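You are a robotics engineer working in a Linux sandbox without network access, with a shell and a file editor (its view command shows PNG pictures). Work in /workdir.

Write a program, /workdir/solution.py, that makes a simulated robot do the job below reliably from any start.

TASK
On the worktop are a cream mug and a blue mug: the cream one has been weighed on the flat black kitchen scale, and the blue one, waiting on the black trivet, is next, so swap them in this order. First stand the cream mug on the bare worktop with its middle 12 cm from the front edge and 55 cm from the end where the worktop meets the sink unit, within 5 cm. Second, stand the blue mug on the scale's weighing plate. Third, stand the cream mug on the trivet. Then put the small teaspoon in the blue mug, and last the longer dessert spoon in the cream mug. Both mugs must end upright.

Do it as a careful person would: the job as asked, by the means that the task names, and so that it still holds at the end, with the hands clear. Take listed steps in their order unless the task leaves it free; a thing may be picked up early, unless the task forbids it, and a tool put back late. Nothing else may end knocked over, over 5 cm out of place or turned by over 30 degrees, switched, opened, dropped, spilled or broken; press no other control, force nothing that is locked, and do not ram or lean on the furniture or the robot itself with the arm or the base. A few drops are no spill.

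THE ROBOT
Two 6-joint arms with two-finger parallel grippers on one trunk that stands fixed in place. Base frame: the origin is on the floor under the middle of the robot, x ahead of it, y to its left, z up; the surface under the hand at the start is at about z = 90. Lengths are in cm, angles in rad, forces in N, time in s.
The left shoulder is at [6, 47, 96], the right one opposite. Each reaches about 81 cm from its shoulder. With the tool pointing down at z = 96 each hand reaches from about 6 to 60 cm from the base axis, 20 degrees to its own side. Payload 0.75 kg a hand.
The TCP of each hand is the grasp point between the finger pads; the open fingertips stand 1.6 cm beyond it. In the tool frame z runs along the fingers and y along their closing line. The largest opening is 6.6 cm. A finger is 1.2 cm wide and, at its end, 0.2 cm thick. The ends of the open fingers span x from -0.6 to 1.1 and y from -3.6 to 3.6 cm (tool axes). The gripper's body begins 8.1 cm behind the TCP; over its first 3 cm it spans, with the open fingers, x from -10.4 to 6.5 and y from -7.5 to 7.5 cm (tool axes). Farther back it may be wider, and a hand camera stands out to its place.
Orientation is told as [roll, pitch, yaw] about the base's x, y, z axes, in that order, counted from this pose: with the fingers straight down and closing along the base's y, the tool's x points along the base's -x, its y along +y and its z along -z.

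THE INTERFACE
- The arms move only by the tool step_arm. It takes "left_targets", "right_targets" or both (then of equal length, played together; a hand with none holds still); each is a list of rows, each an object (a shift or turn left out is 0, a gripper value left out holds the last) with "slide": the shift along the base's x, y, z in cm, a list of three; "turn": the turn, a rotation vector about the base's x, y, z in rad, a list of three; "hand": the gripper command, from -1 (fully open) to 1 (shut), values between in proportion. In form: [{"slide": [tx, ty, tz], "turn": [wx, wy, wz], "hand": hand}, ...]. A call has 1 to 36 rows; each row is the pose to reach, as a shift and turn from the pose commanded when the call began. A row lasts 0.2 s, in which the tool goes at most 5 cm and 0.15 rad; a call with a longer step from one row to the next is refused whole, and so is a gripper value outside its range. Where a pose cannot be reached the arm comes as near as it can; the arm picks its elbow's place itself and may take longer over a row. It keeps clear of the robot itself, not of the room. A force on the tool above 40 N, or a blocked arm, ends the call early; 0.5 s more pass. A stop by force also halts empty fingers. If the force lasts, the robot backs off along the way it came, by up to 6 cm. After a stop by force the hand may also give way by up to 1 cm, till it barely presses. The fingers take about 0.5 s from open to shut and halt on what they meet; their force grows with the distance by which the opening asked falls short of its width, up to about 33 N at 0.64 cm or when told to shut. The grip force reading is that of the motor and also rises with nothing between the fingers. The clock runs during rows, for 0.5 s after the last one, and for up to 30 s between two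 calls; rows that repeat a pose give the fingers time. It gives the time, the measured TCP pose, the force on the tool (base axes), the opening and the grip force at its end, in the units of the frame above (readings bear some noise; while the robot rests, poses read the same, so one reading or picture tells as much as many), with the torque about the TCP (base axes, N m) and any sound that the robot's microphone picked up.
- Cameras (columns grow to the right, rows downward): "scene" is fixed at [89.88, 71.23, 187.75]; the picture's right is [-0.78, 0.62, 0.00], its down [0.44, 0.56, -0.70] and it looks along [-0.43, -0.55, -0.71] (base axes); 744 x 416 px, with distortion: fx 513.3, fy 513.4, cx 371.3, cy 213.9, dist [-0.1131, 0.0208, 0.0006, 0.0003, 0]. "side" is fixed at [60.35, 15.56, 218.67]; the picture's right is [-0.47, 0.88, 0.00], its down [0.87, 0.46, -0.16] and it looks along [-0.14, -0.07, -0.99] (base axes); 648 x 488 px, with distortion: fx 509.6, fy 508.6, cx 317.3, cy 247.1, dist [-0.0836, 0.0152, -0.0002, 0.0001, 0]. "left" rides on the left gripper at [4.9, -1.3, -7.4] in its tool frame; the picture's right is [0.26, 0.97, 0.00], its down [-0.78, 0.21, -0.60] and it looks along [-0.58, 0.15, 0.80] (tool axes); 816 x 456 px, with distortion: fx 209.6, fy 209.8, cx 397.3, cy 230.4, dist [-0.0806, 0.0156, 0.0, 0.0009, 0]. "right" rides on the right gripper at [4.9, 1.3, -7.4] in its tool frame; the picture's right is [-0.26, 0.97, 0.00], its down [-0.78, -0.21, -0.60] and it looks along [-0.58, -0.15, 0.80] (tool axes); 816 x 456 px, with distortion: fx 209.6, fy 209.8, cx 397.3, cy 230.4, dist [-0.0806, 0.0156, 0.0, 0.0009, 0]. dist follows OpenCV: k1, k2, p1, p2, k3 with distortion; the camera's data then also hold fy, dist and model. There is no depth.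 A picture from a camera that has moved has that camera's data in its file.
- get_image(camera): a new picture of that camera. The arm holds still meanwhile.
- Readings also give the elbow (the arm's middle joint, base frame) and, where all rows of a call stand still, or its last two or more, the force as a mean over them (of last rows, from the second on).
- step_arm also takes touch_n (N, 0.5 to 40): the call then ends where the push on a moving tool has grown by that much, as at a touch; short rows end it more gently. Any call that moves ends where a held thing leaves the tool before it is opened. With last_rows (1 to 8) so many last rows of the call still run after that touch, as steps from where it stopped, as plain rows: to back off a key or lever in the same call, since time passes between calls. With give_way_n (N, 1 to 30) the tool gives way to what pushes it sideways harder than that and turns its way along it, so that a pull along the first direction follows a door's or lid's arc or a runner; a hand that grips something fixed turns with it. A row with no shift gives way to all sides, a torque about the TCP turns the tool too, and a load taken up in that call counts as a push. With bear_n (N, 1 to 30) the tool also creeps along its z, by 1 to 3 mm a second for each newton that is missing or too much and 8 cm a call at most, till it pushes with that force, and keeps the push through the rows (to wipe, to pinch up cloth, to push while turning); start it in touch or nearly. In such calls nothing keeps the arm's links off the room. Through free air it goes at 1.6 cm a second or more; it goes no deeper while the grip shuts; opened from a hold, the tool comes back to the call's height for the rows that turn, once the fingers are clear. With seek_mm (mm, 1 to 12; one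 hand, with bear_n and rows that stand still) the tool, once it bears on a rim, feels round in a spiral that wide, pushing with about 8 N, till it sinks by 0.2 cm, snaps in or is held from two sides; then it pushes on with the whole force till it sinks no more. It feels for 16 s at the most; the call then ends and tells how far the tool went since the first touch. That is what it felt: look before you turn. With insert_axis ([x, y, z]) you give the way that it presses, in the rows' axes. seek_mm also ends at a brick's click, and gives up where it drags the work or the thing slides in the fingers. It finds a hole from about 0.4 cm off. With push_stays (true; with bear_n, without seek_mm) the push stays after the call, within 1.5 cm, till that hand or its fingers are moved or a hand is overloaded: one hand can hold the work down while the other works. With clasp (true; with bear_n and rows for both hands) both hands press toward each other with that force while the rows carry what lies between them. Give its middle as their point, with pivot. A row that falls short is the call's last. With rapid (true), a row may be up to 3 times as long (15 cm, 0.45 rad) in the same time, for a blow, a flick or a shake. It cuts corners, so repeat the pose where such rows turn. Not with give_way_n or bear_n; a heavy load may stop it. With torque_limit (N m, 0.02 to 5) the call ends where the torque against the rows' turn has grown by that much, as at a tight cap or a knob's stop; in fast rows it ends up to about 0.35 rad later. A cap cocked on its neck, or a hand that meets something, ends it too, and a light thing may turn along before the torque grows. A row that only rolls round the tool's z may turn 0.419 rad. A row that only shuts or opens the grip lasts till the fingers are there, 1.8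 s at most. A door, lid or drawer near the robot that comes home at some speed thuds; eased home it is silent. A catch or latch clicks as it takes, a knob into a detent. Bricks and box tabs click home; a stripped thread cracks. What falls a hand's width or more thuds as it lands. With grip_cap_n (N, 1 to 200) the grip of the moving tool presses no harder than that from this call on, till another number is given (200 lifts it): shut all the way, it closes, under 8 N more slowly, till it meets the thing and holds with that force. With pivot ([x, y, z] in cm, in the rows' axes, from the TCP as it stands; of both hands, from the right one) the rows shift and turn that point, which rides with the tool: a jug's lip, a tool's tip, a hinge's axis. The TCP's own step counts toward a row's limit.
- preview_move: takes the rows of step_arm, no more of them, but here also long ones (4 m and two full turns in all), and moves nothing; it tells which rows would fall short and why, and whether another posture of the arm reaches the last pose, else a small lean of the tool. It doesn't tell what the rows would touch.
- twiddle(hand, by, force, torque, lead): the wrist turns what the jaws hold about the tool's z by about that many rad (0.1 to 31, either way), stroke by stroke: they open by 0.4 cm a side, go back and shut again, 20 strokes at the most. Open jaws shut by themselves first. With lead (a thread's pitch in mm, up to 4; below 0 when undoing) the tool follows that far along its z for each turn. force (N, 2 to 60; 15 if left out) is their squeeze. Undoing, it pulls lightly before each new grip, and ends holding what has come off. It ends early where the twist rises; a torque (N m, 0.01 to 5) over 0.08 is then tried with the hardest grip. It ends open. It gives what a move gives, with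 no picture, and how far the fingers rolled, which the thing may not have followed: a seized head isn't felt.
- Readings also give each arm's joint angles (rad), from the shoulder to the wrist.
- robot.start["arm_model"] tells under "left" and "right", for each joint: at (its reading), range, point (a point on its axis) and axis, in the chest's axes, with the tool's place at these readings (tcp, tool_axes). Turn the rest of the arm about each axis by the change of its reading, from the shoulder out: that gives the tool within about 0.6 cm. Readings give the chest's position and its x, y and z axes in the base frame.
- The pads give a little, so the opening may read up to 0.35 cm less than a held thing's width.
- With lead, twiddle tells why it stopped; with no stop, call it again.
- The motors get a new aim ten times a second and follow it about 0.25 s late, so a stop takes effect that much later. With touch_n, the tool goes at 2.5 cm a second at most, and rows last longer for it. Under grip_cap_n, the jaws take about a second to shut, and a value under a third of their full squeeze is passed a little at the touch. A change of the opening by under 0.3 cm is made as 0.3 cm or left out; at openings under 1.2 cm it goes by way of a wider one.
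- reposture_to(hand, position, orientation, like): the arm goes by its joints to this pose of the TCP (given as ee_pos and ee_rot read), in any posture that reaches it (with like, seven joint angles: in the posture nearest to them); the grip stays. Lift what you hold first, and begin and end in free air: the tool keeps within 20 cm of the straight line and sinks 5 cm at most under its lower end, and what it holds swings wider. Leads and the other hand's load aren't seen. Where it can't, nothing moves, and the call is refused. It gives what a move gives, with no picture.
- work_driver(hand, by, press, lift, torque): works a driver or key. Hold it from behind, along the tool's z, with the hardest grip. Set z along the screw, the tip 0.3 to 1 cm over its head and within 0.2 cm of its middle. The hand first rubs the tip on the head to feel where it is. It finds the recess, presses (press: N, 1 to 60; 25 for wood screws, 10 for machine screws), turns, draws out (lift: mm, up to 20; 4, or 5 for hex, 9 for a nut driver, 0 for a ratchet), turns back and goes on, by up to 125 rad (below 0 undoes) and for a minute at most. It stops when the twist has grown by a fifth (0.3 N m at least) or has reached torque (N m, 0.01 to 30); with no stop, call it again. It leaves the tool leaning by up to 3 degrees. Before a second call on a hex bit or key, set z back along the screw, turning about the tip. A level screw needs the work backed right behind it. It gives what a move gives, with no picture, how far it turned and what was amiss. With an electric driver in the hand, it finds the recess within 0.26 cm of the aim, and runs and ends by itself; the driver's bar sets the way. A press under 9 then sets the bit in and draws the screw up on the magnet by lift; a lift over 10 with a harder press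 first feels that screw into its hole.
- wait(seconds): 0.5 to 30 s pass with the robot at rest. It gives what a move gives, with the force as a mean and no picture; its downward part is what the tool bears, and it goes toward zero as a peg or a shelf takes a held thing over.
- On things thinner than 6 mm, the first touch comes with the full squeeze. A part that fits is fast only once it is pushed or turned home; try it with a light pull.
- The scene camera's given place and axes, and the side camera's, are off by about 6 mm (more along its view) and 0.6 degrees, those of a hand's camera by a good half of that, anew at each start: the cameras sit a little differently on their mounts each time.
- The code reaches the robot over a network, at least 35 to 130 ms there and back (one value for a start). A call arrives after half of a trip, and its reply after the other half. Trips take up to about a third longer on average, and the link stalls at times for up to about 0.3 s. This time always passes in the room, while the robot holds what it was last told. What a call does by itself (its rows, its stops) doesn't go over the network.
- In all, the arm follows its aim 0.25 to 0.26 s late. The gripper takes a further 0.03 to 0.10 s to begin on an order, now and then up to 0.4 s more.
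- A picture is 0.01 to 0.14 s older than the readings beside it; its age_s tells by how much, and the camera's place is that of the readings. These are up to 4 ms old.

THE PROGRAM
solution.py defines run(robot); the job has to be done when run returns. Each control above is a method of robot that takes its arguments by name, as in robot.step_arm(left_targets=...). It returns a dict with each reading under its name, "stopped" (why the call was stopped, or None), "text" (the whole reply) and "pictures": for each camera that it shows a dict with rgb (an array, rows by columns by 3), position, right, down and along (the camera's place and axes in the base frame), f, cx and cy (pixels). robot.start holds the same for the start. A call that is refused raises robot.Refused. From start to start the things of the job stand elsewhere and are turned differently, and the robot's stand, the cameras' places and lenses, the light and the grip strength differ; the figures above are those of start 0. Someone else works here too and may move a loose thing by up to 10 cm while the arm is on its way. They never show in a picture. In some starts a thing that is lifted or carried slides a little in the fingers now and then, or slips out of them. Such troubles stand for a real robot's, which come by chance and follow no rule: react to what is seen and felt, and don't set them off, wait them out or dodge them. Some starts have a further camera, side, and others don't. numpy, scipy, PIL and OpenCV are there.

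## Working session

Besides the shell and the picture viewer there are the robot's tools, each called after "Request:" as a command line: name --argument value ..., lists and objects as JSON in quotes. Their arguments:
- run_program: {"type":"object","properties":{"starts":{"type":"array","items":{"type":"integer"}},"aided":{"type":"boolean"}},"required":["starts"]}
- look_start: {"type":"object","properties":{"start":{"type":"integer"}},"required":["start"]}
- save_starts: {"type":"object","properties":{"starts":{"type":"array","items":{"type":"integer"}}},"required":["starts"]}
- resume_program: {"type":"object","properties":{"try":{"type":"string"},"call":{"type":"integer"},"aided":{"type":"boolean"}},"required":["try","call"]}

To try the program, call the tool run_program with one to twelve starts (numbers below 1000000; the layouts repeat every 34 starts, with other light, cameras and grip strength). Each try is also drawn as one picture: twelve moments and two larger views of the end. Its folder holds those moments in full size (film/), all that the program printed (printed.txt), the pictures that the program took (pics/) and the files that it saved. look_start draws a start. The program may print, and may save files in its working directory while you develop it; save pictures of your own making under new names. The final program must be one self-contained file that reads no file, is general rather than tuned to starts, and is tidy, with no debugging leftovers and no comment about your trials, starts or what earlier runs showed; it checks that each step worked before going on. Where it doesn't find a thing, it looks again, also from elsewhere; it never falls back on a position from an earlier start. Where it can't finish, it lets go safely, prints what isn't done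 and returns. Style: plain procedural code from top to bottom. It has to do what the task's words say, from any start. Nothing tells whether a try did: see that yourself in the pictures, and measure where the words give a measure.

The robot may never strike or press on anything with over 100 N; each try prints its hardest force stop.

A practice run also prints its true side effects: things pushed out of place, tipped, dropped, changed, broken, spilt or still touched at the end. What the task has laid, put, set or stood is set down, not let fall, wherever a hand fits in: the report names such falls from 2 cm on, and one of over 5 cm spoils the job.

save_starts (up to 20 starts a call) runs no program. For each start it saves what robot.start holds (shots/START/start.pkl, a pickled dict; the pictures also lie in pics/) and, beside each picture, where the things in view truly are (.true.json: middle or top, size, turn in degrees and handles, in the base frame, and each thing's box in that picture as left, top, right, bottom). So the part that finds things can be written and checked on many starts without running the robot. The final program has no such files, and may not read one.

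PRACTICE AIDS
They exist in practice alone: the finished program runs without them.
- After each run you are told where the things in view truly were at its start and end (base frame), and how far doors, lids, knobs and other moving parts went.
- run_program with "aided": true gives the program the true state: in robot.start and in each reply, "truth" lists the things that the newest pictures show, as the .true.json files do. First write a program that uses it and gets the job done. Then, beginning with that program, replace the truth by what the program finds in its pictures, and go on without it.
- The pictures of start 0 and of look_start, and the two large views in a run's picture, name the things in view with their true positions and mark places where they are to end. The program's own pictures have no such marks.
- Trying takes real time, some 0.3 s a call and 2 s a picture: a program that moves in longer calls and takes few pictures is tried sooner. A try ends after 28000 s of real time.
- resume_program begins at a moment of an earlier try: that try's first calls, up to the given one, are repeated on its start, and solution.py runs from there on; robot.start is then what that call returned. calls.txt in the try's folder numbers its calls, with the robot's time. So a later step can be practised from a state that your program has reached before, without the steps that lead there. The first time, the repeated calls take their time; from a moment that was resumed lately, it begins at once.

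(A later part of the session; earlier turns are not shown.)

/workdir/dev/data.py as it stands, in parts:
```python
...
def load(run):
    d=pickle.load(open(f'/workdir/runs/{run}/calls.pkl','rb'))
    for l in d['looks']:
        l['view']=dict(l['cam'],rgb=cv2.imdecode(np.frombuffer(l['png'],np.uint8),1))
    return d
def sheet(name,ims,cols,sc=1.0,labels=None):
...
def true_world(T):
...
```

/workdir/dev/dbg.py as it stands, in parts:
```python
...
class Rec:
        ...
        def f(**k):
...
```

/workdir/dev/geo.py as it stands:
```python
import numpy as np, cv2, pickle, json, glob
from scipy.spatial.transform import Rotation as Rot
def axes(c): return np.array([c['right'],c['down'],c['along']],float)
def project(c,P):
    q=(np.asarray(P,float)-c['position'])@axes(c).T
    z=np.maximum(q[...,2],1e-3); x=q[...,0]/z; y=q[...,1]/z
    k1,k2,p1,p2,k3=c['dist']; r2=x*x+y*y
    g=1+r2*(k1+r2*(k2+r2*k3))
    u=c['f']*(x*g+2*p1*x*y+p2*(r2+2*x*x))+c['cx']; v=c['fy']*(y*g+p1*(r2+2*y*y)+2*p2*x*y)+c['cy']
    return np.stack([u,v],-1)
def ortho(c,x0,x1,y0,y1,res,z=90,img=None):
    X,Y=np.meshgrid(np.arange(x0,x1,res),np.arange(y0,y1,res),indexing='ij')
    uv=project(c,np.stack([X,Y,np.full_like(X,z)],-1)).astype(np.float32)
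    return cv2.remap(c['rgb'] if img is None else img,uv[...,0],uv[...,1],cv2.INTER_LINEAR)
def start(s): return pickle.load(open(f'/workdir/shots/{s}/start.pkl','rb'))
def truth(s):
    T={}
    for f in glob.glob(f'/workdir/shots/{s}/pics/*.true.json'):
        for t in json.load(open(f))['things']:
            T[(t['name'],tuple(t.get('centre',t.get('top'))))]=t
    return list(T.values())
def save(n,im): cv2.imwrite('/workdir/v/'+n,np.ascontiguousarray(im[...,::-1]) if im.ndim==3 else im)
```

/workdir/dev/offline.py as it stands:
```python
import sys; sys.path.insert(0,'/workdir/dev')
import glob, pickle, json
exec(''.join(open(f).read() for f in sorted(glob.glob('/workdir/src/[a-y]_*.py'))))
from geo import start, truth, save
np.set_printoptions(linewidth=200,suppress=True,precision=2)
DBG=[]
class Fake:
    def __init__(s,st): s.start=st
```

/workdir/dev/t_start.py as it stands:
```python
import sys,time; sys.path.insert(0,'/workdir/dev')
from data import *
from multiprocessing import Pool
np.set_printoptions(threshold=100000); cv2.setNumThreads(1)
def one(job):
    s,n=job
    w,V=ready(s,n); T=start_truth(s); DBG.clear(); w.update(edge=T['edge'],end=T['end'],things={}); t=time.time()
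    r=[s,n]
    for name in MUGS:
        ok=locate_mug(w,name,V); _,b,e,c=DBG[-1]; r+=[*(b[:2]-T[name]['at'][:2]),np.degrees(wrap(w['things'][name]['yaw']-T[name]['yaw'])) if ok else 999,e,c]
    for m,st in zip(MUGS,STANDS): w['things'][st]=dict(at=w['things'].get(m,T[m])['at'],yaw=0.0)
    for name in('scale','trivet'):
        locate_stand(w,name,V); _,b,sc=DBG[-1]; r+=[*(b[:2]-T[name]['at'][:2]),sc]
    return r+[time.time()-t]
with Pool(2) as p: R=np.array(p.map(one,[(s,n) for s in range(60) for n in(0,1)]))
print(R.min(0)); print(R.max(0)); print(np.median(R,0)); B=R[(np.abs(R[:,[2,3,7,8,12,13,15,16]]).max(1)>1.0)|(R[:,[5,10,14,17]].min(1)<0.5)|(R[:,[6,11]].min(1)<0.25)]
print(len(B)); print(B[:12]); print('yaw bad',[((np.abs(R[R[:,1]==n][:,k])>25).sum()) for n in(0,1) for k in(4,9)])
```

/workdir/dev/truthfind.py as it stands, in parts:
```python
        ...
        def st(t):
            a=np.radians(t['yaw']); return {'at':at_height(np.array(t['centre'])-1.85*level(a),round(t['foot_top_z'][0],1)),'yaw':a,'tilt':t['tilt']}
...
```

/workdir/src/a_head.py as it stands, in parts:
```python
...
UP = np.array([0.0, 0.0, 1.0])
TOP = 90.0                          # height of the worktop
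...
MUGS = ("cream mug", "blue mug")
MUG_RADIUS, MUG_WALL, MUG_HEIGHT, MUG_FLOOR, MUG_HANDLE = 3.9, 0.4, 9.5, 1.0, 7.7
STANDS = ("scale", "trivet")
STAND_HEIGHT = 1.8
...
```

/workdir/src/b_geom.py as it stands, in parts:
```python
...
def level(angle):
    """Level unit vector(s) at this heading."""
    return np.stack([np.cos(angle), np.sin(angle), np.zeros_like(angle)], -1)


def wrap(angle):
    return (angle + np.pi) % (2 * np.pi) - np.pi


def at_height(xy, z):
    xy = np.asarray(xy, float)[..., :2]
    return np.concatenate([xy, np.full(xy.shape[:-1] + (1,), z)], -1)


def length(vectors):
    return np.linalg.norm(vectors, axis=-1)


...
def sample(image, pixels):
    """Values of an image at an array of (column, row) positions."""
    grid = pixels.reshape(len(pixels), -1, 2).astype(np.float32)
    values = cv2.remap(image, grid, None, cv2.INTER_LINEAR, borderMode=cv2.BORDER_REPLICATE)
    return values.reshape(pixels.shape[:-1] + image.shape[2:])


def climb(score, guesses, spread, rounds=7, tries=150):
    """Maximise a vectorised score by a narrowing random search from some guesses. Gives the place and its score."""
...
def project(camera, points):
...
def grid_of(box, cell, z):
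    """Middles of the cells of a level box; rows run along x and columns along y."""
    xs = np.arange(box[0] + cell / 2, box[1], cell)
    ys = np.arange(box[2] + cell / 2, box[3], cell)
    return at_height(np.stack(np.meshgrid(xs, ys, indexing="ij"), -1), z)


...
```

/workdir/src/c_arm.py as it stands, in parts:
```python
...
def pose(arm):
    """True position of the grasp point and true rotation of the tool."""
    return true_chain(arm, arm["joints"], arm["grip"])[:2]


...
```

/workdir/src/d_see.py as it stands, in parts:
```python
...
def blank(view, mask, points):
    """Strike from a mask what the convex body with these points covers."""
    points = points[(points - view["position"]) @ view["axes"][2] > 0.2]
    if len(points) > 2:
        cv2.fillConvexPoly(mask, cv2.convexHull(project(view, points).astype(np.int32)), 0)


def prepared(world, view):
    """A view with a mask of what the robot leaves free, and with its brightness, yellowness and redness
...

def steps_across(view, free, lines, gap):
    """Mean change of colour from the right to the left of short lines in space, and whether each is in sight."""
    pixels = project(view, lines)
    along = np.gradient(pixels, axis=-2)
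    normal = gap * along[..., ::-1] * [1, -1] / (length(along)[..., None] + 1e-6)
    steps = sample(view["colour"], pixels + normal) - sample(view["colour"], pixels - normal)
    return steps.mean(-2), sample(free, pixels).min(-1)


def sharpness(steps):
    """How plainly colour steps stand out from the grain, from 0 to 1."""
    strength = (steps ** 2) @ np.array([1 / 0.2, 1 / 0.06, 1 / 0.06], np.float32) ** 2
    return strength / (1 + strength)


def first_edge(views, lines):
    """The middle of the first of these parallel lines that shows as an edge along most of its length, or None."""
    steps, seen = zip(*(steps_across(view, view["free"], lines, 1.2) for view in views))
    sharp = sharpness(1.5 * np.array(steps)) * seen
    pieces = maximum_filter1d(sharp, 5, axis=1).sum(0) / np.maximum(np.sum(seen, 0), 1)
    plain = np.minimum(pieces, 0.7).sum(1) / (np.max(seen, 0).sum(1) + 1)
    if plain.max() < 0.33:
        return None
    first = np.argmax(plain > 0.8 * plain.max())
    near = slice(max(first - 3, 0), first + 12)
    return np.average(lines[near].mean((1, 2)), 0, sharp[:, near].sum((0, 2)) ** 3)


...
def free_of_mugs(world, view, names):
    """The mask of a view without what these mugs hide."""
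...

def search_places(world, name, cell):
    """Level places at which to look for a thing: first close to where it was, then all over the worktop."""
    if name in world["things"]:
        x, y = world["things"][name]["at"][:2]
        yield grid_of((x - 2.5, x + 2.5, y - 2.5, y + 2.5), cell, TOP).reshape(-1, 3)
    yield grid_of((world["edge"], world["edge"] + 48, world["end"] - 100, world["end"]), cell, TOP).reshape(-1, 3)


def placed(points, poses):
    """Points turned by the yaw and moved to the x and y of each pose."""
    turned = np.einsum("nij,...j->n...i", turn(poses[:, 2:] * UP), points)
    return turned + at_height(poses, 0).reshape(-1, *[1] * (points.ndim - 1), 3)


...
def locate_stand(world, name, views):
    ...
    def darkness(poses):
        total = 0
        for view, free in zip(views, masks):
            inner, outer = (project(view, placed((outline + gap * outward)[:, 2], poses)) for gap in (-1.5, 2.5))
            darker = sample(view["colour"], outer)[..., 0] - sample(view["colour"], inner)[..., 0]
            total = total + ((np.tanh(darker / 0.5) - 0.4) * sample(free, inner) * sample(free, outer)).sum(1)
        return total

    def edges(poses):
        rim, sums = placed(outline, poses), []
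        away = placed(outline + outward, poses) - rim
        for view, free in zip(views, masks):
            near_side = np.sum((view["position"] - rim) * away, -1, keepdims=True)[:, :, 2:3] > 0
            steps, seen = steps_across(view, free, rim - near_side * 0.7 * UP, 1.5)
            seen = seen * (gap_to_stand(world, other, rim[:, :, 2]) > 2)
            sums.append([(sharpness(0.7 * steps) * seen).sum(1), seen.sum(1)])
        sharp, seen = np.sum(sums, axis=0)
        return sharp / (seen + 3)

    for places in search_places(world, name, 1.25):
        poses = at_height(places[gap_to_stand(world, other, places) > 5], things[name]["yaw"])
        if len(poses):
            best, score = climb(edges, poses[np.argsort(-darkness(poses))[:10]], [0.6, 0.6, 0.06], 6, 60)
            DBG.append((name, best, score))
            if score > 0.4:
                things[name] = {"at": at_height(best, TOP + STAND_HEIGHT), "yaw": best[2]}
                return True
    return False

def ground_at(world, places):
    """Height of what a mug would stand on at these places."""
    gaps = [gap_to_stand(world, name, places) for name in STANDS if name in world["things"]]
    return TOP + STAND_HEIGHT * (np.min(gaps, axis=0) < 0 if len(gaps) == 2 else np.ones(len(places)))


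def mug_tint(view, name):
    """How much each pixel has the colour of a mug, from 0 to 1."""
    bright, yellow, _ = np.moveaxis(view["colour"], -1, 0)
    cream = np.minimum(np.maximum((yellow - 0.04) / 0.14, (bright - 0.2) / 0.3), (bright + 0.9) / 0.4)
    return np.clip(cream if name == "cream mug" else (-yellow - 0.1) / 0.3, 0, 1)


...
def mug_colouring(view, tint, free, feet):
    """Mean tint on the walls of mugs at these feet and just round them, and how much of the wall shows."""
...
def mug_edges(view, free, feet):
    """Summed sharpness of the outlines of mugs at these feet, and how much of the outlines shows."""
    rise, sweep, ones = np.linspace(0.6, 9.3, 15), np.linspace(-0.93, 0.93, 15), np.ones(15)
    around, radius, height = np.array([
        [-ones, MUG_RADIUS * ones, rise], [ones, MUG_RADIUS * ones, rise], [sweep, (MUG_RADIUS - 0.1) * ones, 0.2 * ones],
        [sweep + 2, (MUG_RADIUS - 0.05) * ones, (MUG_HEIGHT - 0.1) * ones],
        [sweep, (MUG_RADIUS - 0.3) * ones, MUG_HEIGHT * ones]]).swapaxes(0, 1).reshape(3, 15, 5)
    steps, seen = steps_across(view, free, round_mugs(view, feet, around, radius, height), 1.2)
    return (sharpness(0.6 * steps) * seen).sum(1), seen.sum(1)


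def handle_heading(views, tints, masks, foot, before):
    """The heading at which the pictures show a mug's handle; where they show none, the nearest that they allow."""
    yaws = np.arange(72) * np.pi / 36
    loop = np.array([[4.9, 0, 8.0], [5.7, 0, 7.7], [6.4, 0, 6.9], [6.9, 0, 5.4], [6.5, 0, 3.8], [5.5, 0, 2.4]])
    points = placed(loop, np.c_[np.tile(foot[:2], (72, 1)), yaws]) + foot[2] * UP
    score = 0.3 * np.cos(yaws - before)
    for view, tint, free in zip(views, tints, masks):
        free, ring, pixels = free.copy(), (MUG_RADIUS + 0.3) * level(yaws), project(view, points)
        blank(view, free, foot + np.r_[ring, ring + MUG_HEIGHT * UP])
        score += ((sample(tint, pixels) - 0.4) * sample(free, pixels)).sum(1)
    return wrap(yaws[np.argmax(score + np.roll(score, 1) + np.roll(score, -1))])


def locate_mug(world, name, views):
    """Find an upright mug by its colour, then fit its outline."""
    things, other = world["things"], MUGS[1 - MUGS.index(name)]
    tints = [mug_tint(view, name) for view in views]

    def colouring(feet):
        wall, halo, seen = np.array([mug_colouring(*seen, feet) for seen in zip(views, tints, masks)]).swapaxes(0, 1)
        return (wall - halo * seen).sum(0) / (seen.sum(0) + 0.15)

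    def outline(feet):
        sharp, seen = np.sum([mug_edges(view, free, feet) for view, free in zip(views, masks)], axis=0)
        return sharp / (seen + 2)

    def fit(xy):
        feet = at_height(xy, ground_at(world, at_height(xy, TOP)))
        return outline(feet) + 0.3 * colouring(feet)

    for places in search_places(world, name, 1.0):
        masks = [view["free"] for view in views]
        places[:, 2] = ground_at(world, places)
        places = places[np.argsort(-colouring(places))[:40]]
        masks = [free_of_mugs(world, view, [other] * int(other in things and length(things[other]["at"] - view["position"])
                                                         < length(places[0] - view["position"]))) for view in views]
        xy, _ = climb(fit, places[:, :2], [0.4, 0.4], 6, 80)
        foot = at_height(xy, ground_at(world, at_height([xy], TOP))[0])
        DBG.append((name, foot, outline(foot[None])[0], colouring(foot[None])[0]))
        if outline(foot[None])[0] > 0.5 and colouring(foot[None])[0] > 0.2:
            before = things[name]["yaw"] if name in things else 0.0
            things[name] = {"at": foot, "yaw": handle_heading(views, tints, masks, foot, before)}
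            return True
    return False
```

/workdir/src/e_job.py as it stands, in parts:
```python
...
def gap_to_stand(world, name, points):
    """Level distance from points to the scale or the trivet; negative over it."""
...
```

```bash
cd /workdir && python - <<'E'
p='src/d_see.py'; s=open(p).read()
i=s.index('def ground_at'); j=s.index('def mug_tint')
s=s[:i]+'''def feet_at(world, places):
    """Where the feet of mugs at these level places would be: on a stand or on the worktop."""
    places = at_height(places, TOP)
    gaps = [gap_to_stand(world, name, places) if name in world["things"] else -np.ones(len(places)) for name in STANDS]
    return places + np.outer(np.min(gaps, axis=0) < 0, STAND_HEIGHT * UP)


'''+s[j:]
s=s.replace("feet = at_height(xy, ground_at(world, at_height(xy, TOP)))","feet = feet_at(world, xy)")
s=s.replace("        places[:, 2] = ground_at(world, places)\n","        places = feet_at(world, places)\n")
s=s.replace("foot = at_height(xy, ground_at(world, at_height([xy], TOP))[0])","foot = feet_at(world, [xy])[0]")
open(p,'w').write(s)
E
OMP_NUM_THREADS=1 python dev/t_start.py 2>&1 | tail -30
```

```text
[   0.      0.     -0.67   -1.01 -180.      0.57    0.38   -0.69   -0.75   -5.      0.7     0.66   -0.56   -1.37    0.43   -0.55   -0.79    0.45    0.28]
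[ 59.     1.     0.44   0.45 160.     0.85   0.79   0.46   1.16 175.     0.85   0.9    0.79   0.47   0.74   0.55   1.11   0.66   0.43]
[29.5   0.5  -0.15 -0.09  0.    0.76  0.68 -0.08  0.04  0.    0.79  0.82  0.08 -0.26  0.6   0.03 -0.06  0.57  0.34]
22
[[  1.     1.     0.37   0.32  15.     0.69   0.72   0.43   0.44   0.     0.77   0.8    0.63   0.11   0.43   0.53   0.15   0.51   0.29]
 [ 12.     1.    -0.39   0.07   0.     0.74   0.71  -0.37   0.12   0.     0.79   0.79  -0.27   0.01   0.58  -0.29   0.01   0.48   0.28]
 [ 17.     1.    -0.16   0.09   5.     0.57   0.5   -0.51  -0.14   0.     0.7    0.68  -0.02  -0.5    0.51  -0.16   0.03   0.49   0.29]
 [ 18.     1.    -0.07  -0.01 130.     0.73   0.74  -0.19  -0.1  135.     0.74   0.84   0.07  -0.83   0.48   0.01  -0.03   0.57   0.28]
 [ 22.     1.    -0.5   -0.12 135.     0.76   0.7   -0.69   0.07   0.     0.79   0.84  -0.3   -1.05   0.52  -0.55   0.14   0.57   0.29]
 [ 23.     1.    -0.16  -0.51 135.     0.68   0.68   0.08  -0.26 135.     0.78   0.88  -0.01  -1.08   0.53   0.17  -0.26   0.55   0.29]
 [ 24.     1.    -0.15  -0.08   5.     0.71   0.53   0.27   0.24   0.     0.76   0.87   0.24  -0.51   0.49   0.24   0.16   0.57   0.29]
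 [ 26.     1.    -0.3   -0.3    0.     0.65   0.55  -0.47   0.02   0.     0.77   0.73   0.02  -0.63   0.65  -0.24  -0.23   0.46   0.29]
 [ 27.     1.    -0.2    0.38 135.     0.73   0.71  -0.33   0.81   0.     0.79   0.85  -0.26   0.3    0.44  -0.22   0.81   0.57   0.29]
 [ 28.     1.     0.1   -0.1   10.     0.75   0.73   0.07   0.04   0.     0.79   0.84   0.21  -1.32   0.52   0.19  -0.05   0.55   0.29]
 [ 29.     1.     0.29  -0.21 125.     0.72   0.79   0.34  -0.33 130.     0.79   0.89   0.4   -1.37   0.51   0.27  -0.45   0.53   0.29]
 [ 31.     1.     0.23  -0.1    5.     0.72   0.64   0.41   0.26   0.     0.76   0.83   0.34  -1.13   0.5    0.55   0.28   0.54   0.28]]
yaw bad [np.int64(1), np.int64(0), np.int64(26), np.int64(19)]
```

```bash
cd /workdir && for v in 0.0 0.35; do sed -i -E "s/near_side \* [0-9.]+ \* UP/near_side * $v * UP/" src/d_see.py; OMP_NUM_THREADS=1 python dev/t_start.py 2>&1 | head -3 | cut -c1-220; done
```

```text
[   0.      0.     -0.67   -1.01 -180.      0.57    0.38   -0.69   -0.75   -5.      0.7     0.66   -0.68   -0.82    0.43   -0.52   -1.03    0.44    0.28]
[ 59.     1.     0.44   0.45 160.     0.85   0.79   0.46   1.16 175.     0.85   0.9    0.49   0.46   0.75   0.56   0.98   0.65   0.47]
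[29.5   0.5  -0.15 -0.09  0.    0.76  0.68 -0.08  0.04  0.    0.79  0.82 -0.   -0.11  0.64  0.01 -0.04  0.55  0.34]
[   0.      0.     -0.67   -1.01 -180.      0.57    0.38   -0.69   -0.75   -5.      0.7     0.66   -0.6    -1.05    0.44   -0.55   -0.79    0.44    0.28]
[ 59.     1.     0.44   0.45 160.     0.85   0.79   0.46   1.16 175.     0.85   0.9    0.59   0.52   0.75   0.52   1.06   0.66   0.42]
[29.5   0.5  -0.15 -0.09  0.    0.76  0.68 -0.08  0.04  0.    0.79  0.82  0.03 -0.23  0.62  0.04 -0.05  0.57  0.34]
```

```bash
cd /workdir && python - <<'E'
p='src/d_see.py'; s=open(p).read()
s=s.replace('''        away = placed(outline + outward, poses) - rim
''','').replace('''            near_side = np.sum((view["position"] - rim) * away, -1, keepdims=True)[:, :, 2:3] > 0
''','').replace("rim - near_side * 0.35 * UP","rim")
open(p,'w').write(s)
E
cat >> dev/data.py <<'E'
def groups(run):
    d=load(run); G=[]; W={}
    for l in d['looks']:
        l['view']=prepared({'arms':l['arms']},l['view'])
        if G and l['call']<=G[-1][-1]['call']+1: G[-1].append(l)
        else: G.append([l])
    return d,G
def match_truth(l):
    T=true_world(l['truth']); old=l['things'] or {}
    ms=T['mugs']
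    if len(ms)==2:
        if not old or MUGS[1] not in old: T['cream mug'],T['blue mug']=ms
        else:
            c=lambda a,b:min(length(a['at']-old[MUGS[0]]['at']),length(b['at']-old[MUGS[1]]['at']))
            T['cream mug'],T['blue mug']=ms if c(*ms)<c(*ms[::-1]) else ms[::-1]
    elif ms and old: T[min(MUGS,key=lambda n:length(old[n]['at']-ms[0]['at']))]=ms[0]
    return T
E
cat > dev/t_run.py <<'E'
import sys,time,copy; sys.path.insert(0,'/workdir/dev')
from data import *
from multiprocessing import Pool
np.set_printoptions(threshold=100000); cv2.setNumThreads(1)
def one(run):
    d,G=groups(run); T0=match_truth(G[0][0]); out=[]
    for g in G[1:]:
      for noside in (0,1):
        ls=[l for l in g if not(noside and l['name']=='side')]
        if noside and len(ls)==len(g): continue
        l=ls[-1]; T=match_truth(l); where=l['where'][0] if l['where'][0]!='find' else 'f_'+l['where'][1]
        if where in('look_at','pinch_handle','dip_spoon'): continue
        w={'edge':T0['edge'],'end':T0['end'],'things':copy.deepcopy(l['things'])}; V=[x['view'] for x in ls]
        names=MUGS+STANDS
        if where=='pinch_rim': names=[min([n for n in MUGS if n in T],key=lambda n:length(T[n]['at']-V[0]['position']))]
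        if where=='carry_mug':
            names=STANDS
            for n in MUGS:
                if n in T: w['things'][n]=T[n]
        for n in names:
            if n not in T: continue
            DBG.clear(); ok=(locate_mug if n in MUGS else locate_stand)(w,n,V); r=DBG[-1]
            e=r[1][:2]-T[n]['at'][:2]
            out.append((run,l['call'],where,noside,n,ok,len(DBG),e,np.degrees(wrap(w['things'][n]['yaw']-T[n]['yaw'])) if n!='trivet' else 0,r[2],r[-1]))
    return out
runs=sys.argv[1:] or ['008_start0']+['009_start%d'%s for s in(1,2,5,8,12,15)]
with Pool(2) as p: R=sum(p.map(one,runs),[])
for key in sorted({(r[2],r[3],r[4]) for r in R}):
    X=np.array([[length(r[7]),abs(r[8]),r[9],r[10]] for r in R if (r[2],r[3],r[4])==key])
    print(key,len(X),'err',np.median(X[:,0]).round(2),X[:,0].max().round(2),'yaw',X[:,1].max().round(),'min',X[:,2:].min(0),'med',np.median(X[:,2]).round(2))
B=[r for r in R if not r[5] or length(r[7])>1.2 or abs(r[8])>25]
print(len(B))
for r in B[:14]: print(*r[:8],round(r[8]),round(r[9],2),round(r[10],2))
E
OMP_NUM_THREADS=1 python dev/t_run.py 2>&1 | tail -60
```

```text
('carry_mug', 0, 'scale') 22 err 0.26 0.51 yaw 1.0 min [0.55 0.55] med 0.67
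('carry_mug', 0, 'trivet') 22 err 0.38 0.62 yaw 0.0 min [0.45 0.45] med 0.55
('carry_mug', 1, 'scale') 22 err 0.28 1.23 yaw 1.0 min [0.46 0.46] med 0.61
('carry_mug', 1, 'trivet') 22 err 0.52 0.79 yaw 0.0 min [0.42 0.42] med 0.53
('f_dip_spoon', 0, 'blue mug') 14 err 0.2 0.5 yaw 4.0 min [0.76 0.7 ] med 0.81
('f_dip_spoon', 0, 'cream mug') 14 err 0.24 0.38 yaw 6.0 min [0.67 0.48] med 0.72
('f_dip_spoon', 0, 'scale') 14 err 0.26 0.66 yaw 1.0 min [0.59 0.59] med 0.68
('f_dip_spoon', 0, 'trivet') 14 err 0.29 0.56 yaw 0.0 min [0.47 0.47] med 0.5
('f_dip_spoon', 1, 'blue mug') 14 err 0.2 0.51 yaw 5.0 min [0.7  0.75] med 0.8
('f_dip_spoon', 1, 'cream mug') 14 err 0.22 0.38 yaw 8.0 min [0.55 0.48] med 0.66
('f_dip_spoon', 1, 'scale') 14 err 0.25 0.7 yaw 1.0 min [0.55 0.55] med 0.62
('f_dip_spoon', 1, 'trivet') 14 err 0.48 0.74 yaw 0.0 min [0.37 0.37] med 0.46
('f_put_spoon', 0, 'blue mug') 28 err 0.22 0.5 yaw 4.0 min [0.76 0.62] med 0.83
('f_put_spoon', 0, 'cream mug') 28 err 0.23 0.36 yaw 4.0 min [0.69 0.58] med 0.74
('f_put_spoon', 0, 'scale') 28 err 0.25 0.62 yaw 1.0 min [0.61 0.61] med 0.7
('f_put_spoon', 0, 'trivet') 28 err 0.28 0.63 yaw 0.0 min [0.5 0.5] med 0.56
('f_put_spoon', 1, 'blue mug') 28 err 0.23 0.53 yaw 149.0 min [0.7  0.71] med 0.8
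('f_put_spoon', 1, 'cream mug') 28 err 0.23 0.41 yaw 8.0 min [0.6  0.57] med 0.68
('f_put_spoon', 1, 'scale') 28 err 0.25 1.33 yaw 2.0 min [0.52 0.52] med 0.64
('f_put_spoon', 1, 'trivet') 28 err 0.51 0.99 yaw 0.0 min [0.42 0.42] med 0.53
('f_stand_mug', 0, 'blue mug') 17 err 0.24 0.44 yaw 5.0 min [0.69 0.71] med 0.84
('f_stand_mug', 0, 'cream mug') 17 err 0.2 0.49 yaw 27.0 min [0.55 0.47] med 0.61
('f_stand_mug', 0, 'scale') 17 err 0.25 0.42 yaw 1.0 min [0.58 0.58] med 0.7
('f_stand_mug', 0, 'trivet') 17 err 0.21 0.54 yaw 0.0 min [0.5 0.5] med 0.58
('f_stand_mug', 1, 'blue mug') 17 err 0.26 0.48 yaw 5.0 min [0.66 0.73] med 0.81
('f_stand_mug', 1, 'cream mug') 17 err 0.28 15.35 yaw 115.0 min [0.35 0.15] med 0.52
('f_stand_mug', 1, 'scale') 17 err 0.28 1.36 yaw 2.0 min [0.57 0.57] med 0.66
('f_stand_mug', 1, 'trivet') 17 err 0.42 0.74 yaw 0.0 min [0.45 0.45] med 0.55
('pinch_rim', 0, 'blue mug') 15 err 0.27 0.41 yaw 5.0 min [0.53 0.53] med 0.65
('pinch_rim', 0, 'cream mug') 31 err 0.3 57.14 yaw 130.0 min [0.09 0.38] med 0.48
('spoon_is_in', 0, 'blue mug') 7 err 0.21 0.42 yaw 4.0 min [0.75 0.77] med 0.81
('spoon_is_in', 0, 'cream mug') 7 err 0.24 0.38 yaw 6.0 min [0.62 0.53] med 0.67
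('spoon_is_in', 0, 'scale') 7 err 0.23 0.54 yaw 0.0 min [0.53 0.53] med 0.63
('spoon_is_in', 0, 'trivet') 7 err 0.42 0.7 yaw 0.0 min [0.47 0.47] med 0.57
41
008_start0 27 f_stand_mug 1 scale True 1 [ 1.36 -0.08] 0 0.65 0.65
008_start0 43 carry_mug 1 scale True 1 [ 1.22 -0.11] 1 0.46 0.46
008_start0 53 f_stand_mug 1 cream mug False 2 [15.34  0.47] 0 0.35 0.15
008_start0 53 f_stand_mug 1 scale True 1 [ 1.23 -0.18] 2 0.59 0.59
008_start0 60 pinch_rim 0 cream mug False 2 [0.2  0.06] 0 0.41 0.43
008_start0 63 pinch_rim 0 cream mug False 2 [0.18 0.06] 0 0.39 0.43
008_start0 112 f_put_spoon 1 scale True 1 [ 1.3  -0.31] -2 0.59 0.59
009_start1 59 f_stand_mug 0 cream mug True 1 [ 0.3  -0.28] 27 0.61 0.59
009_start1 58 f_stand_mug 1 cream mug False 2 [0.18 0.13] 0 0.44 0.64
009_start1 64 pinch_rim 0 cream mug False 2 [0.41 0.15] 0 0.49 0.61
009_start1 67 pinch_rim 0 cream mug False 2 [0.41 0.19] 0 0.43 0.52
009_start2 10 pinch_rim 0 cream mug False 2 [-0.19  0.02] 0 0.49 0.53
009_start2 12 pinch_rim 0 cream mug False 2 [-0.2   0.01] 0 0.48 0.43
009_start2 35 pinch_rim 0 cream mug False 2 [ 1.36 54.92] 0 0.13 0.57
```

```bash
cd /workdir && cat > /tmp/s.py <<'E'
import sys,time,copy; sys.path.insert(0,'/workdir/dev')
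from data import *
import offline
ims=[];lab=[]
for run,calls in (('008_start0',(60,63,51)),('009_start1',(64,67)),('009_start2',(10,12,35)),('009_start15',(None,))):
    d=load(run); T0=match_truth(d['looks'][0])
    for l in d['looks']:
        if l['call'] in calls or (calls[0] is None and l['where'][0]=='pinch_rim' and len(ims)<12):
            v=prepared({'arms':l['arms']},l['view']); T=match_truth(l)
            w={'edge':T0['edge'],'end':T0['end'],'things':copy.deepcopy(l['things'])}
            n=min([n for n in MUGS if n in T],key=lambda n:length(T[n]['at']-v['position']))
            DBG.clear(); locate_mug(w,n,[v]); f=DBG[0][1]
            cap=[]; old=offline.steps_across
            def sa(view,free,lines,gap): r=old(view,free,lines,gap); cap.append((lines,r)); return r
            offline.steps_across=sa; mug_edges(v,v['free'],f[None]); offline.steps_across=old
            im=v['rgb'].copy(); lines,(st,seen)=cap[0]
            for ln,sh,se in zip(lines[0],sharpness(0.6*st[0]),seen[0]):
                for p in project(v,ln): cv2.circle(im,tuple(p.round().astype(int)),1,(int(255*(1-sh)),int(255*sh),0) if se>0.5 else (0,0,255),-1)
            ims.append(im[:300,170:620]); lab.append(f'{run} {l["call"]} {DBG[0][2]:.2f} {(f-T[n]["at"]).round(1)}')
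sheet('c.png',ims,4,1,lab)
E
python /tmp/s.py
```

```text
(no output)
```

View /workdir/v/c.png

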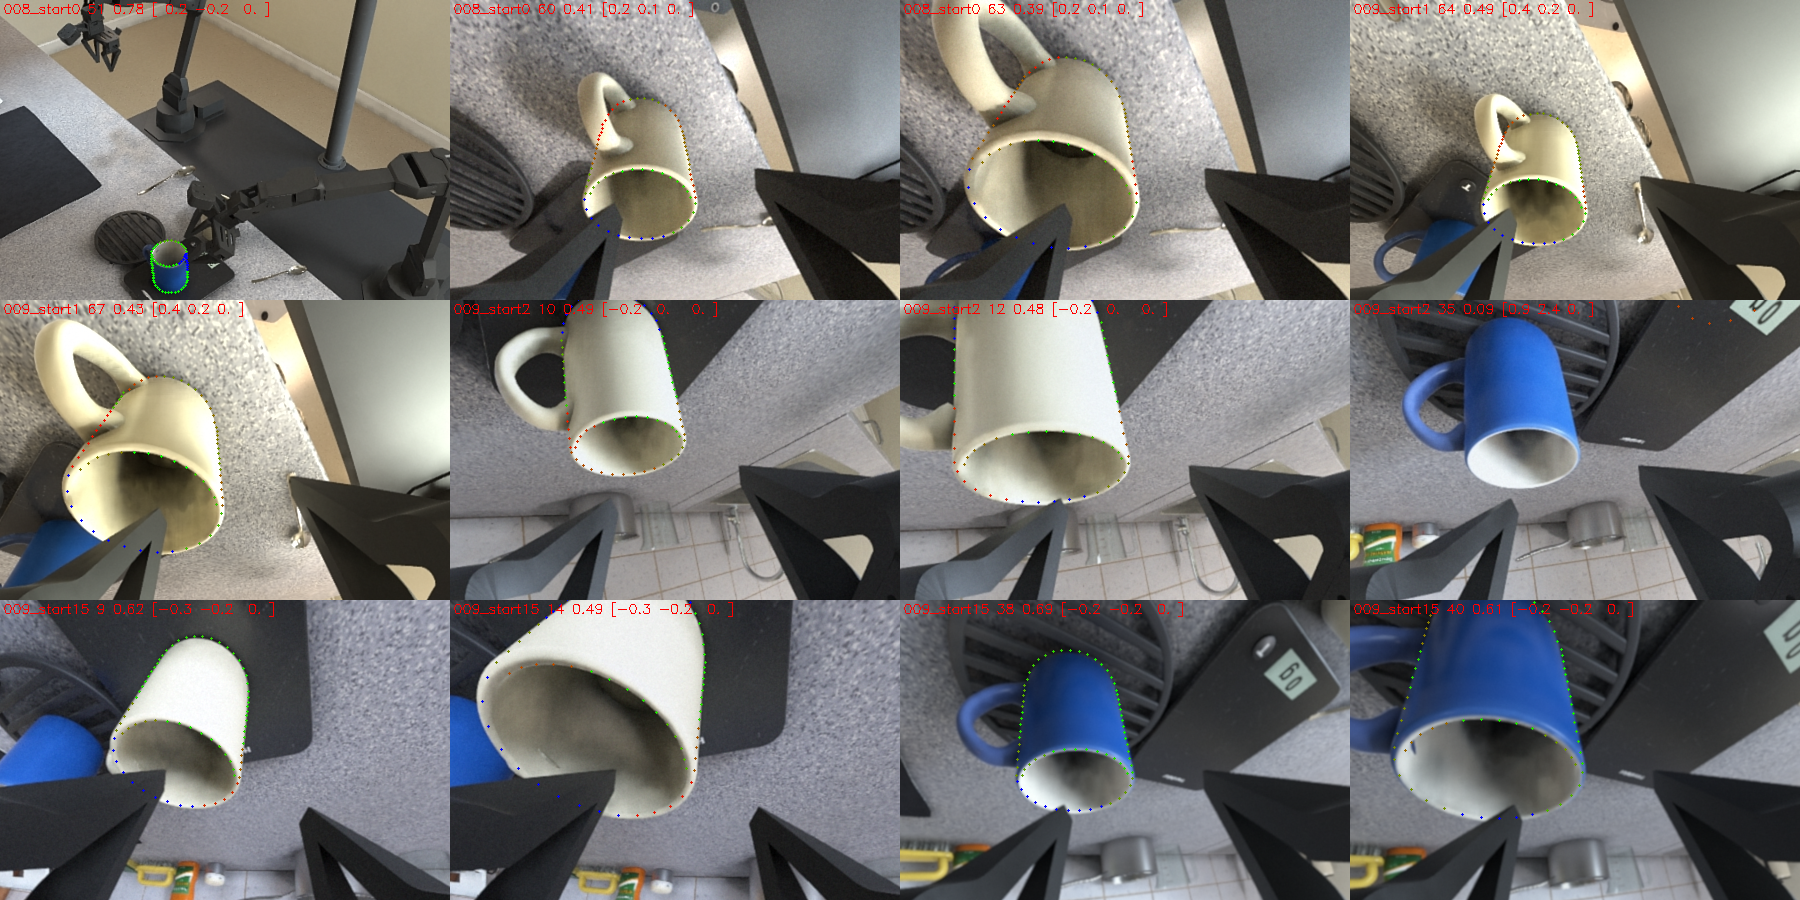

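```bash
cd /workdir && python - <<'E'
p='src/d_see.py'; s=open(p).read()
s=s.replace('''def steps_across(view, free, lines, gap):''','''def steps_across(view, free, lines):''')
s=s.replace('''    normal = gap * along''','''    gap = 0.7 + 0.13 * view["focal"][0] / length(lines - view["position"])[..., None]
    normal = gap * along''')
s=s.replace('view["free"], lines, 1.2)','view["free"], lines)').replace("steps_across(view, free, rim, 1.5)","steps_across(view, free, rim)").replace("radius, height), 1.2)","radius, height))")
s=s.replace("[sweep + 2, (MUG_RADIUS - 0.05) * ones, (MUG_HEIGHT - 0.1) * ones]","[sweep + 2, MUG_RADIUS * ones, MUG_HEIGHT * ones]")
open(p,'w').write(s)
p='dev/t_run.py'; s=open(p).read()
s=s.replace("key=lambda n:length(T[n]['at']-V[0]['position']))]","key=lambda n:length(T[n]['at']+12*UP-pose(l['arms'][l['name']])[0]-5*pose(l['arms'][l['name']])[1][:,2]))]")
s=s.replace("""            out.append((run""","""            w2=dict(w,things=copy.deepcopy(w['things'])); DBG.clear()
            offline.search_places=lambda world,name,cell:[(lambda P:P[length((P-T[n]['at'])[:,:2])>3.5])(list(search_places(world,name,cell))[-1])]
            (locate_mug if n in MUGS else locate_stand)(w2,n,V); offline.search_places=search_places; q=DBG[-1]
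            false=q[2] if length(q[1][:2]-T[n]['at'][:2])>2 and (n in STANDS or q[3]>0.2) else 0
            out.append((run""").replace("r[2],r[-1]))","r[2],r[-1],false))").replace("from data import *","from data import *\nimport offline")
s=s.replace("r[9],r[10]] for","r[9],r[10],r[11]] for").replace("X[:,2:].min(0)","X[:,2:4].min(0),'false',np.sort(X[:,4])[-2:]").replace("(r[2],r[3],r[4])","(r[2]=='pinch_rim',r[3],r[4])")
open(p,'w').write(s)
E
OMP_NUM_THREADS=1 python dev/t_run.py 2>&1 | tail -60
```

```text
(False, 0, 'blue mug') 66 err 0.23 0.54 yaw 5.0 min [0.74 0.62] false [0.54 0.55] med 0.84
(False, 0, 'cream mug') 66 err 0.25 0.48 yaw 27.0 min [0.57 0.47] false [0.47 0.54] med 0.73
(False, 0, 'scale') 88 err 0.23 0.64 yaw 1.0 min [0.51 0.51] false [0.51 0.53] med 0.65
(False, 0, 'trivet') 88 err 0.3 0.62 yaw 0.0 min [0.42 0.42] false [0.31 0.32] med 0.53
(False, 1, 'blue mug') 59 err 0.22 0.55 yaw 149.0 min [0.72 0.68] false [0.58 0.62] med 0.83
(False, 1, 'cream mug') 59 err 0.25 15.26 yaw 115.0 min [0.37 0.08] false [0.4  0.41] med 0.69
(False, 1, 'scale') 81 err 0.24 1.34 yaw 2.0 min [0.47 0.47] false [0.64 0.65] med 0.6
(False, 1, 'trivet') 81 err 0.45 0.96 yaw 0.0 min [0.36 0.36] false [0.53 0.55] med 0.51
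(True, 0, 'blue mug') 18 err 0.21 0.45 yaw 5.0 min [0.69 0.65] false [0.52 0.55] med 0.76
(True, 0, 'cream mug') 28 err 0.23 0.49 yaw 130.0 min [0.54 0.4 ] false [0.45 0.47] med 0.66
19
008_start0 27 f_stand_mug 1 scale True 1 [ 1.3  -0.09] 0 0.62 0.62
008_start0 53 f_stand_mug 1 cream mug False 1 [15.26  0.3 ] 0 0.37 0.14
008_start0 53 f_stand_mug 1 scale True 1 [ 1.19 -0.21] 2 0.57 0.57
008_start0 80 f_put_spoon 1 scale True 1 [ 1.26 -0.45] -1 0.54 0.54
008_start0 112 f_put_spoon 1 scale True 1 [ 1.26 -0.36] -1 0.57 0.57
009_start1 59 f_stand_mug 0 cream mug True 1 [ 0.32 -0.29] 27 0.62 0.58
009_start1 58 f_stand_mug 1 cream mug False 1 [0.18 0.13] 0 0.45 0.65
009_start2 12 pinch_rim 0 cream mug True 1 [-0.17  0.02] 45 0.64 0.44
009_start2 54 f_stand_mug 1 cream mug False 1 [-0.24 -0.24] 0 0.47 0.74
009_start2 79 f_put_spoon 1 blue mug True 1 [-0.23 -0.02] -149 0.87 0.84
009_start2 85 f_put_spoon 1 blue mug True 1 [-0.1 -0.1] -149 0.85 0.82
009_start2 102 f_dip_spoon 1 trivet False 1 [-0.13  0.29] 0 0.36 0.36
009_start5 8 pinch_rim 0 cream mug True 1 [-0.05 -0.11] -130 0.79 0.68
009_start5 76 f_stand_mug 1 cream mug False 1 [ 0.16 -0.89] 0 0.44 0.08
```

```bash
cd /workdir && python - <<'E'
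p='src/d_see.py'; s=open(p).read()
i=s.index('def search_places'); j=s.index('def placed')
s=s[:i]+'''def search_box(world):
    return world["edge"], world["edge"] + 48, world["end"] - 100, world["end"]


'''+s[j:]
i=s.index('    for places in search_places(world, name, 1.25)'); j=s.index('def feet_at')
s=s[:i]+'''    def fit(poses):
        return edges(poses) + 0.1 / (1 + length(poses[:, :2] - before[:2]) ** 2)

    before = at_height(things[name]["at"], things[name]["yaw"])
    poses = grid_of((-12, 12, -12, 12), 1.2, 0).reshape(-1, 3) + before
    poses = poses[gap_to_stand(world, other, poses) > 5]
    best, score = climb(fit, [before, *poses[np.argsort(-darkness(poses))[:10]]], [0.6, 0.6, 0.06], 6, 60)
    DBG.append((name, best, score))
    if score > 0.42:
        things[name] = {"at": at_height(best, TOP + STAND_HEIGHT), "yaw": best[2]}
    return score > 0.42


'''+s[j:]
i=s.index('def handle_heading'); j=s.index('def locate_mug')
s=s[:i]+'''def handle_heading(views, tints, masks, foot, before):
    """The heading at which the pictures show a mug's handle; where they show none, the nearest that they allow."""
    yaws = np.arange(72) * np.pi / 36
    loop = np.array([[4.9, 0, 8.0], [5.7, 0, 7.7], [6.4, 0, 6.9], [6.9, 0, 5.4], [6.5, 0, 3.8], [5.5, 0, 2.4]])
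    points = placed(np.array([loop, loop + [2.2, 0, 0]]), np.c_[np.tile(foot[:2], (72, 1)), yaws]) + foot[2] * UP
    score, ring = 0.4 * np.cos(yaws - before), (MUG_RADIUS + 0.2) * level(yaws)
    for view, tint, free in zip(views, tints, masks):
        free, pixels = free.copy(), project(view, points)
        blank(view, free, foot + np.r_[ring, ring + MUG_HEIGHT * UP])
        (on, beyond), seen = (sample(tint * free, pixels).swapaxes(0, 1), sample(free, pixels)[:, 0])
        score += (on - (0.2 + 0.7 * beyond) * seen).sum(1)
    return wrap(yaws[np.argmax(score + np.roll(score, 1) + np.roll(score, -1))])


def locate_mug(world, name, views):
    """Find an upright mug by its colour, then fit its outline."""
    things, other = world["things"], MUGS[1 - MUGS.index(name)]
    tints, masks = [mug_tint(view, name) for view in views], [view["free"] for view in views]

    def colouring(feet):
        wall, halo, seen = np.array([mug_colouring(*seen, feet) for seen in zip(views, tints, masks)]).swapaxes(0, 1)
        return (wall - halo * seen).sum(0) / (seen.sum(0) + 0.15)

    def fit(places):
        feet = feet_at(world, places)
        sharp, seen = np.sum([mug_edges(view, free, feet) for view, free in zip(views, masks)], axis=0)
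        return sharp / (seen + 2) + 0.4 * colouring(feet)

    feet = feet_at(world, grid_of(search_box(world), 1.0, TOP).reshape(-1, 3))
    feet = feet[np.argsort(-colouring(feet))[:40]]
    if other in things:
        in_front = [length(things[other]["at"] - view["position"]) < length(feet[0] - view["position"]) for view in views]
        masks = [free_of_mugs(world, view, [other] if hides else []) for view, hides in zip(views, in_front)]
    before = things.get(name, {"at": feet[0], "yaw": 0.0})
    place, score = climb(fit, np.r_[feet, [before["at"]]][:, :2], [0.4, 0.4], 6, 80)
    foot = feet_at(world, [place])[0]
    DBG.append((name, foot, score, colouring(foot[None])[0]))
    if score > 0.66:
        things[name] = {"at": foot, "yaw": handle_heading(views, tints, masks, foot, before["yaw"])}
    return score > 0.66
'''
open(p,'w').write(s)
p='dev/t_run.py'; s=open(p).read()
i=s.index("            w2=dict("); j=s.index("            out.append((run")
s=s[:i]+'''            false=0
            if n in MUGS:
                w2=dict(w,things=copy.deepcopy(w['things'])); w2['things'].pop(n); DBG.clear(); V2=[]
                for v in V: V2.append(dict(v,free=free_of_mugs({'things':T},v,[n])))
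                locate_mug(w2,n,V2); false=DBG[-1][2]
'''+s[j:]
s=s.replace("(locate_mug if n in MUGS else locate_stand)(w,n,V); r=DBG[-1]","(locate_mug if n in MUGS else locate_stand)(w,n,V); r=DBG[-1]")
open(p,'w').write(s)
E
OMP_NUM_THREADS=1 python dev/t_run.py 2>&1 | tail -60;  OMP_NUM_THREADS=1 python dev/t_start.py 2>&1 | cut -c1-200 | head -8
```

```text
(False, 0, 'blue mug') 66 err 0.21 0.53 yaw 7.0 min [1.02 0.62] false [0.91 0.93] med 1.17
(False, 0, 'cream mug') 66 err 0.25 0.47 yaw 53.0 min [0.79 0.47] false [0.58 0.7 ] med 0.99
(False, 0, 'scale') 88 err 0.2 0.57 yaw 1.0 min [0.59 0.59] false [0. 0.] med 0.74
(False, 0, 'trivet') 88 err 0.21 0.57 yaw 0.0 min [0.51 0.51] false [0. 0.] med 0.62
(False, 1, 'blue mug') 59 err 0.23 0.56 yaw 144.0 min [1.   0.68] false [0.92 0.93] med 1.16
(False, 1, 'cream mug') 59 err 0.24 15.25 yaw 8.0 min [0.43 0.14] false [0.58 0.6 ] med 0.95
(False, 1, 'scale') 81 err 0.2 1.15 yaw 3.0 min [0.54 0.54] false [0. 0.] med 0.7
(False, 1, 'trivet') 81 err 0.29 0.62 yaw 0.0 min [0.44 0.44] false [0. 0.] med 0.59
(True, 0, 'blue mug') 18 err 0.18 0.44 yaw 2.0 min [0.95 0.66] false [0.44 0.47] med 1.06
(True, 0, 'cream mug') 28 err 0.24 0.49 yaw 135.0 min [0.72 0.4 ] false [0.49 0.5 ] med 0.87
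6
008_start0 53 f_stand_mug 1 cream mug False 1 [15.24  0.28] 0 0.43 0.14
009_start1 59 f_stand_mug 0 cream mug True 1 [ 0.24 -0.3 ] -53 0.86 0.61
009_start2 79 f_put_spoon 1 blue mug True 1 [-0.23 -0.03] -144 1.21 0.84
009_start5 8 pinch_rim 0 cream mug True 1 [-0.05 -0.11] -130 1.06 0.68
009_start5 76 f_stand_mug 1 cream mug False 1 [-1.19 -3.72] 0 0.49 0.53
009_start15 9 pinch_rim 0 cream mug True 1 [-0.25 -0.18] -135 0.98 0.54
[   0.      0.     -0.67   -1.      0.      0.76    0.38   -0.63   -0.71 -180.      0.98    0.66   -0.69   -0.87    0.48   -0.67   -0.9     0.48    0.33]
[ 59.     1.     0.44   0.49 165.     1.14   0.79   0.43   1.15 170.     1.21   0.89   0.49   0.49   0.82   0.53   0.97   0.73   0.87]
[29.5   0.5  -0.13 -0.09  0.    1.04  0.68 -0.08  0.09  0.    1.13  0.83 -0.04 -0.08  0.69 -0.01  0.    0.61  0.63]
6
[[  1.     1.     0.37   0.35 165.     0.98   0.73   0.4    0.41   0.     1.11   0.8    0.49   0.49   0.56   0.52   0.39   0.48   0.43]
 [ 26.     1.    -0.34  -0.3    5.     0.88   0.55  -0.54  -0.04   0.     1.07   0.74  -0.18  -0.47   0.74  -0.67  -0.38   0.49   0.61]
 [ 37.     1.    -0.22   0.49 140.     1.02   0.72  -0.18   1.15   5.     1.1    0.86  -0.16   0.34   0.59  -0.28   0.97   0.59   0.61]
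 [ 44.     1.    -0.34  -0.13 145.     0.98   0.66  -0.35  -0.14 155.     1.13   0.82  -0.2    0.04   0.71  -0.12   0.12   0.5    0.62]
```

```bash
cd /workdir && python - <<'E'
p='src/d_see.py'; s=open(p).read()
i=s.index('def handle_heading'); j=s.index('def locate_mug')
s=s[:i]+'''def handle_heading(views, tints, masks, foot, before):
    """The heading at which a mug's handle shows. Where it is hidden, the nearest to that known before, or None."""
    yaws = np.arange(72) * np.pi / 36
    loop = np.array([[4.9, 0, 8.0], [5.7, 0, 7.7], [6.4, 0, 6.9], [6.9, 0, 5.4], [6.5, 0, 3.8], [5.5, 0, 2.4]])
    points = placed(np.array([loop, loop + [2.2, 0, 0]]), np.c_[np.tile(foot[:2], (72, 1)), yaws]) + foot[2] * UP
    score, ring = 0, (MUG_RADIUS + 0.2) * level(yaws)
    for view, tint, free in zip(views, tints, masks):
        free, pixels = free.copy(), project(view, points)
        blank(view, free, foot + np.r_[ring, ring + MUG_HEIGHT * UP])
        (on, beyond), seen = sample(tint * free, pixels).swapaxes(0, 1), sample(free, pixels)[:, 0]
        score = score + np.maximum((on - (0.2 + 0.7 * beyond) * seen).sum(1), -0.4)
    score = (score + np.roll(score, 1) + np.roll(score, -1)) / 3
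    DBG2.append((yaws,score))
    if before:
        return wrap(yaws[np.argmax(score + 0.5 * np.cos(yaws - before["yaw"]))])
    return wrap(yaws[np.argmax(score)]) if score.max() > 0.7 else None


'''+s[j:]
i=s.index('    before = things.get(name, {"at": feet[0]')
s=s[:i]+'''    before = things.get(name)
    place, score = climb(fit, np.r_[feet, [before["at"] if before else feet[0]]][:, :2], [0.4, 0.4], 6, 80)
    foot = feet_at(world, [place])[0]
    DBG.append((name, foot, score, colouring(foot[None])[0]))
    if score < 0.62 or colouring(foot[None])[0] < 0.28:
        return False
    yaw = handle_heading(views, tints, masks, foot, before)
    if yaw is not None:
        things[name] = {"at": foot, "yaw": yaw}
    return yaw is not None
'''
open(p,'w').write(s)
p='dev/t_run.py'; s=open(p).read()
s=s.replace("false=DBG[-1][2]","false=DBG[-1][2]*(DBG[-1][3]>0.28)")
open(p,'w').write(s)
p='dev/t_start.py'; s=open(p).read()
s=s.replace("print('yaw bad',[((np.abs(R[R[:,1]==n][:,k])>25).sum()) for n in(0,1) for k in(4,9)])","print('yaw unseen/bad',[(int((R[R[:,1]==n][:,k]==999).sum()),int(((np.abs(R[R[:,1]==n][:,k])>25)&(R[R[:,1]==n][:,k]!=999)).sum())) for n in(0,1) for k in(4,9)])").replace("print(len(B)); print(B[:12]); ","")
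open(p,'w').write(s)
E
sed -i 's/^DBG=\[\]/DBG=[]; DBG2=[]/' dev/offline.py
OMP_NUM_THREADS=1 python dev/t_run.py 2>&1 | grep -v -E "scale|trivet";  OMP_NUM_THREADS=1 python dev/t_start.py 2>&1 | tail -1
```

```text
(False, 0, 'blue mug') 66 err 0.21 0.53 yaw 7.0 min [1.02 0.62] false [0.91 0.93] med 1.17
(False, 0, 'cream mug') 66 err 0.25 0.47 yaw 53.0 min [0.79 0.47] false [0.44 0.51] med 0.99
(False, 1, 'blue mug') 59 err 0.23 0.56 yaw 144.0 min [1.   0.68] false [0.92 0.93] med 1.16
(False, 1, 'cream mug') 59 err 0.24 15.25 yaw 8.0 min [0.43 0.14] false [0.52 0.58] med 0.95
(True, 0, 'blue mug') 18 err 0.18 0.44 yaw 2.0 min [0.95 0.66] false [0. 0.] med 1.06
(True, 0, 'cream mug') 28 err 0.24 0.49 yaw 130.0 min [0.72 0.4 ] false [0.42 0.43] med 0.87
5
008_start0 53 f_stand_mug 1 cream mug False 1 [15.24  0.28] 0 0.43 0.14
009_start1 59 f_stand_mug 0 cream mug True 1 [ 0.24 -0.3 ] -53 0.86 0.61
009_start2 79 f_put_spoon 1 blue mug True 1 [-0.23 -0.03] -144 1.21 0.84
009_start5 8 pinch_rim 0 cream mug True 1 [-0.05 -0.11] -130 1.06 0.68
009_start5 76 f_stand_mug 1 cream mug False 1 [-1.19 -3.72] 0 0.49 0.53
yaw unseen/bad [(0, 0), (0, 0), (33, 0), (19, 1)]
```

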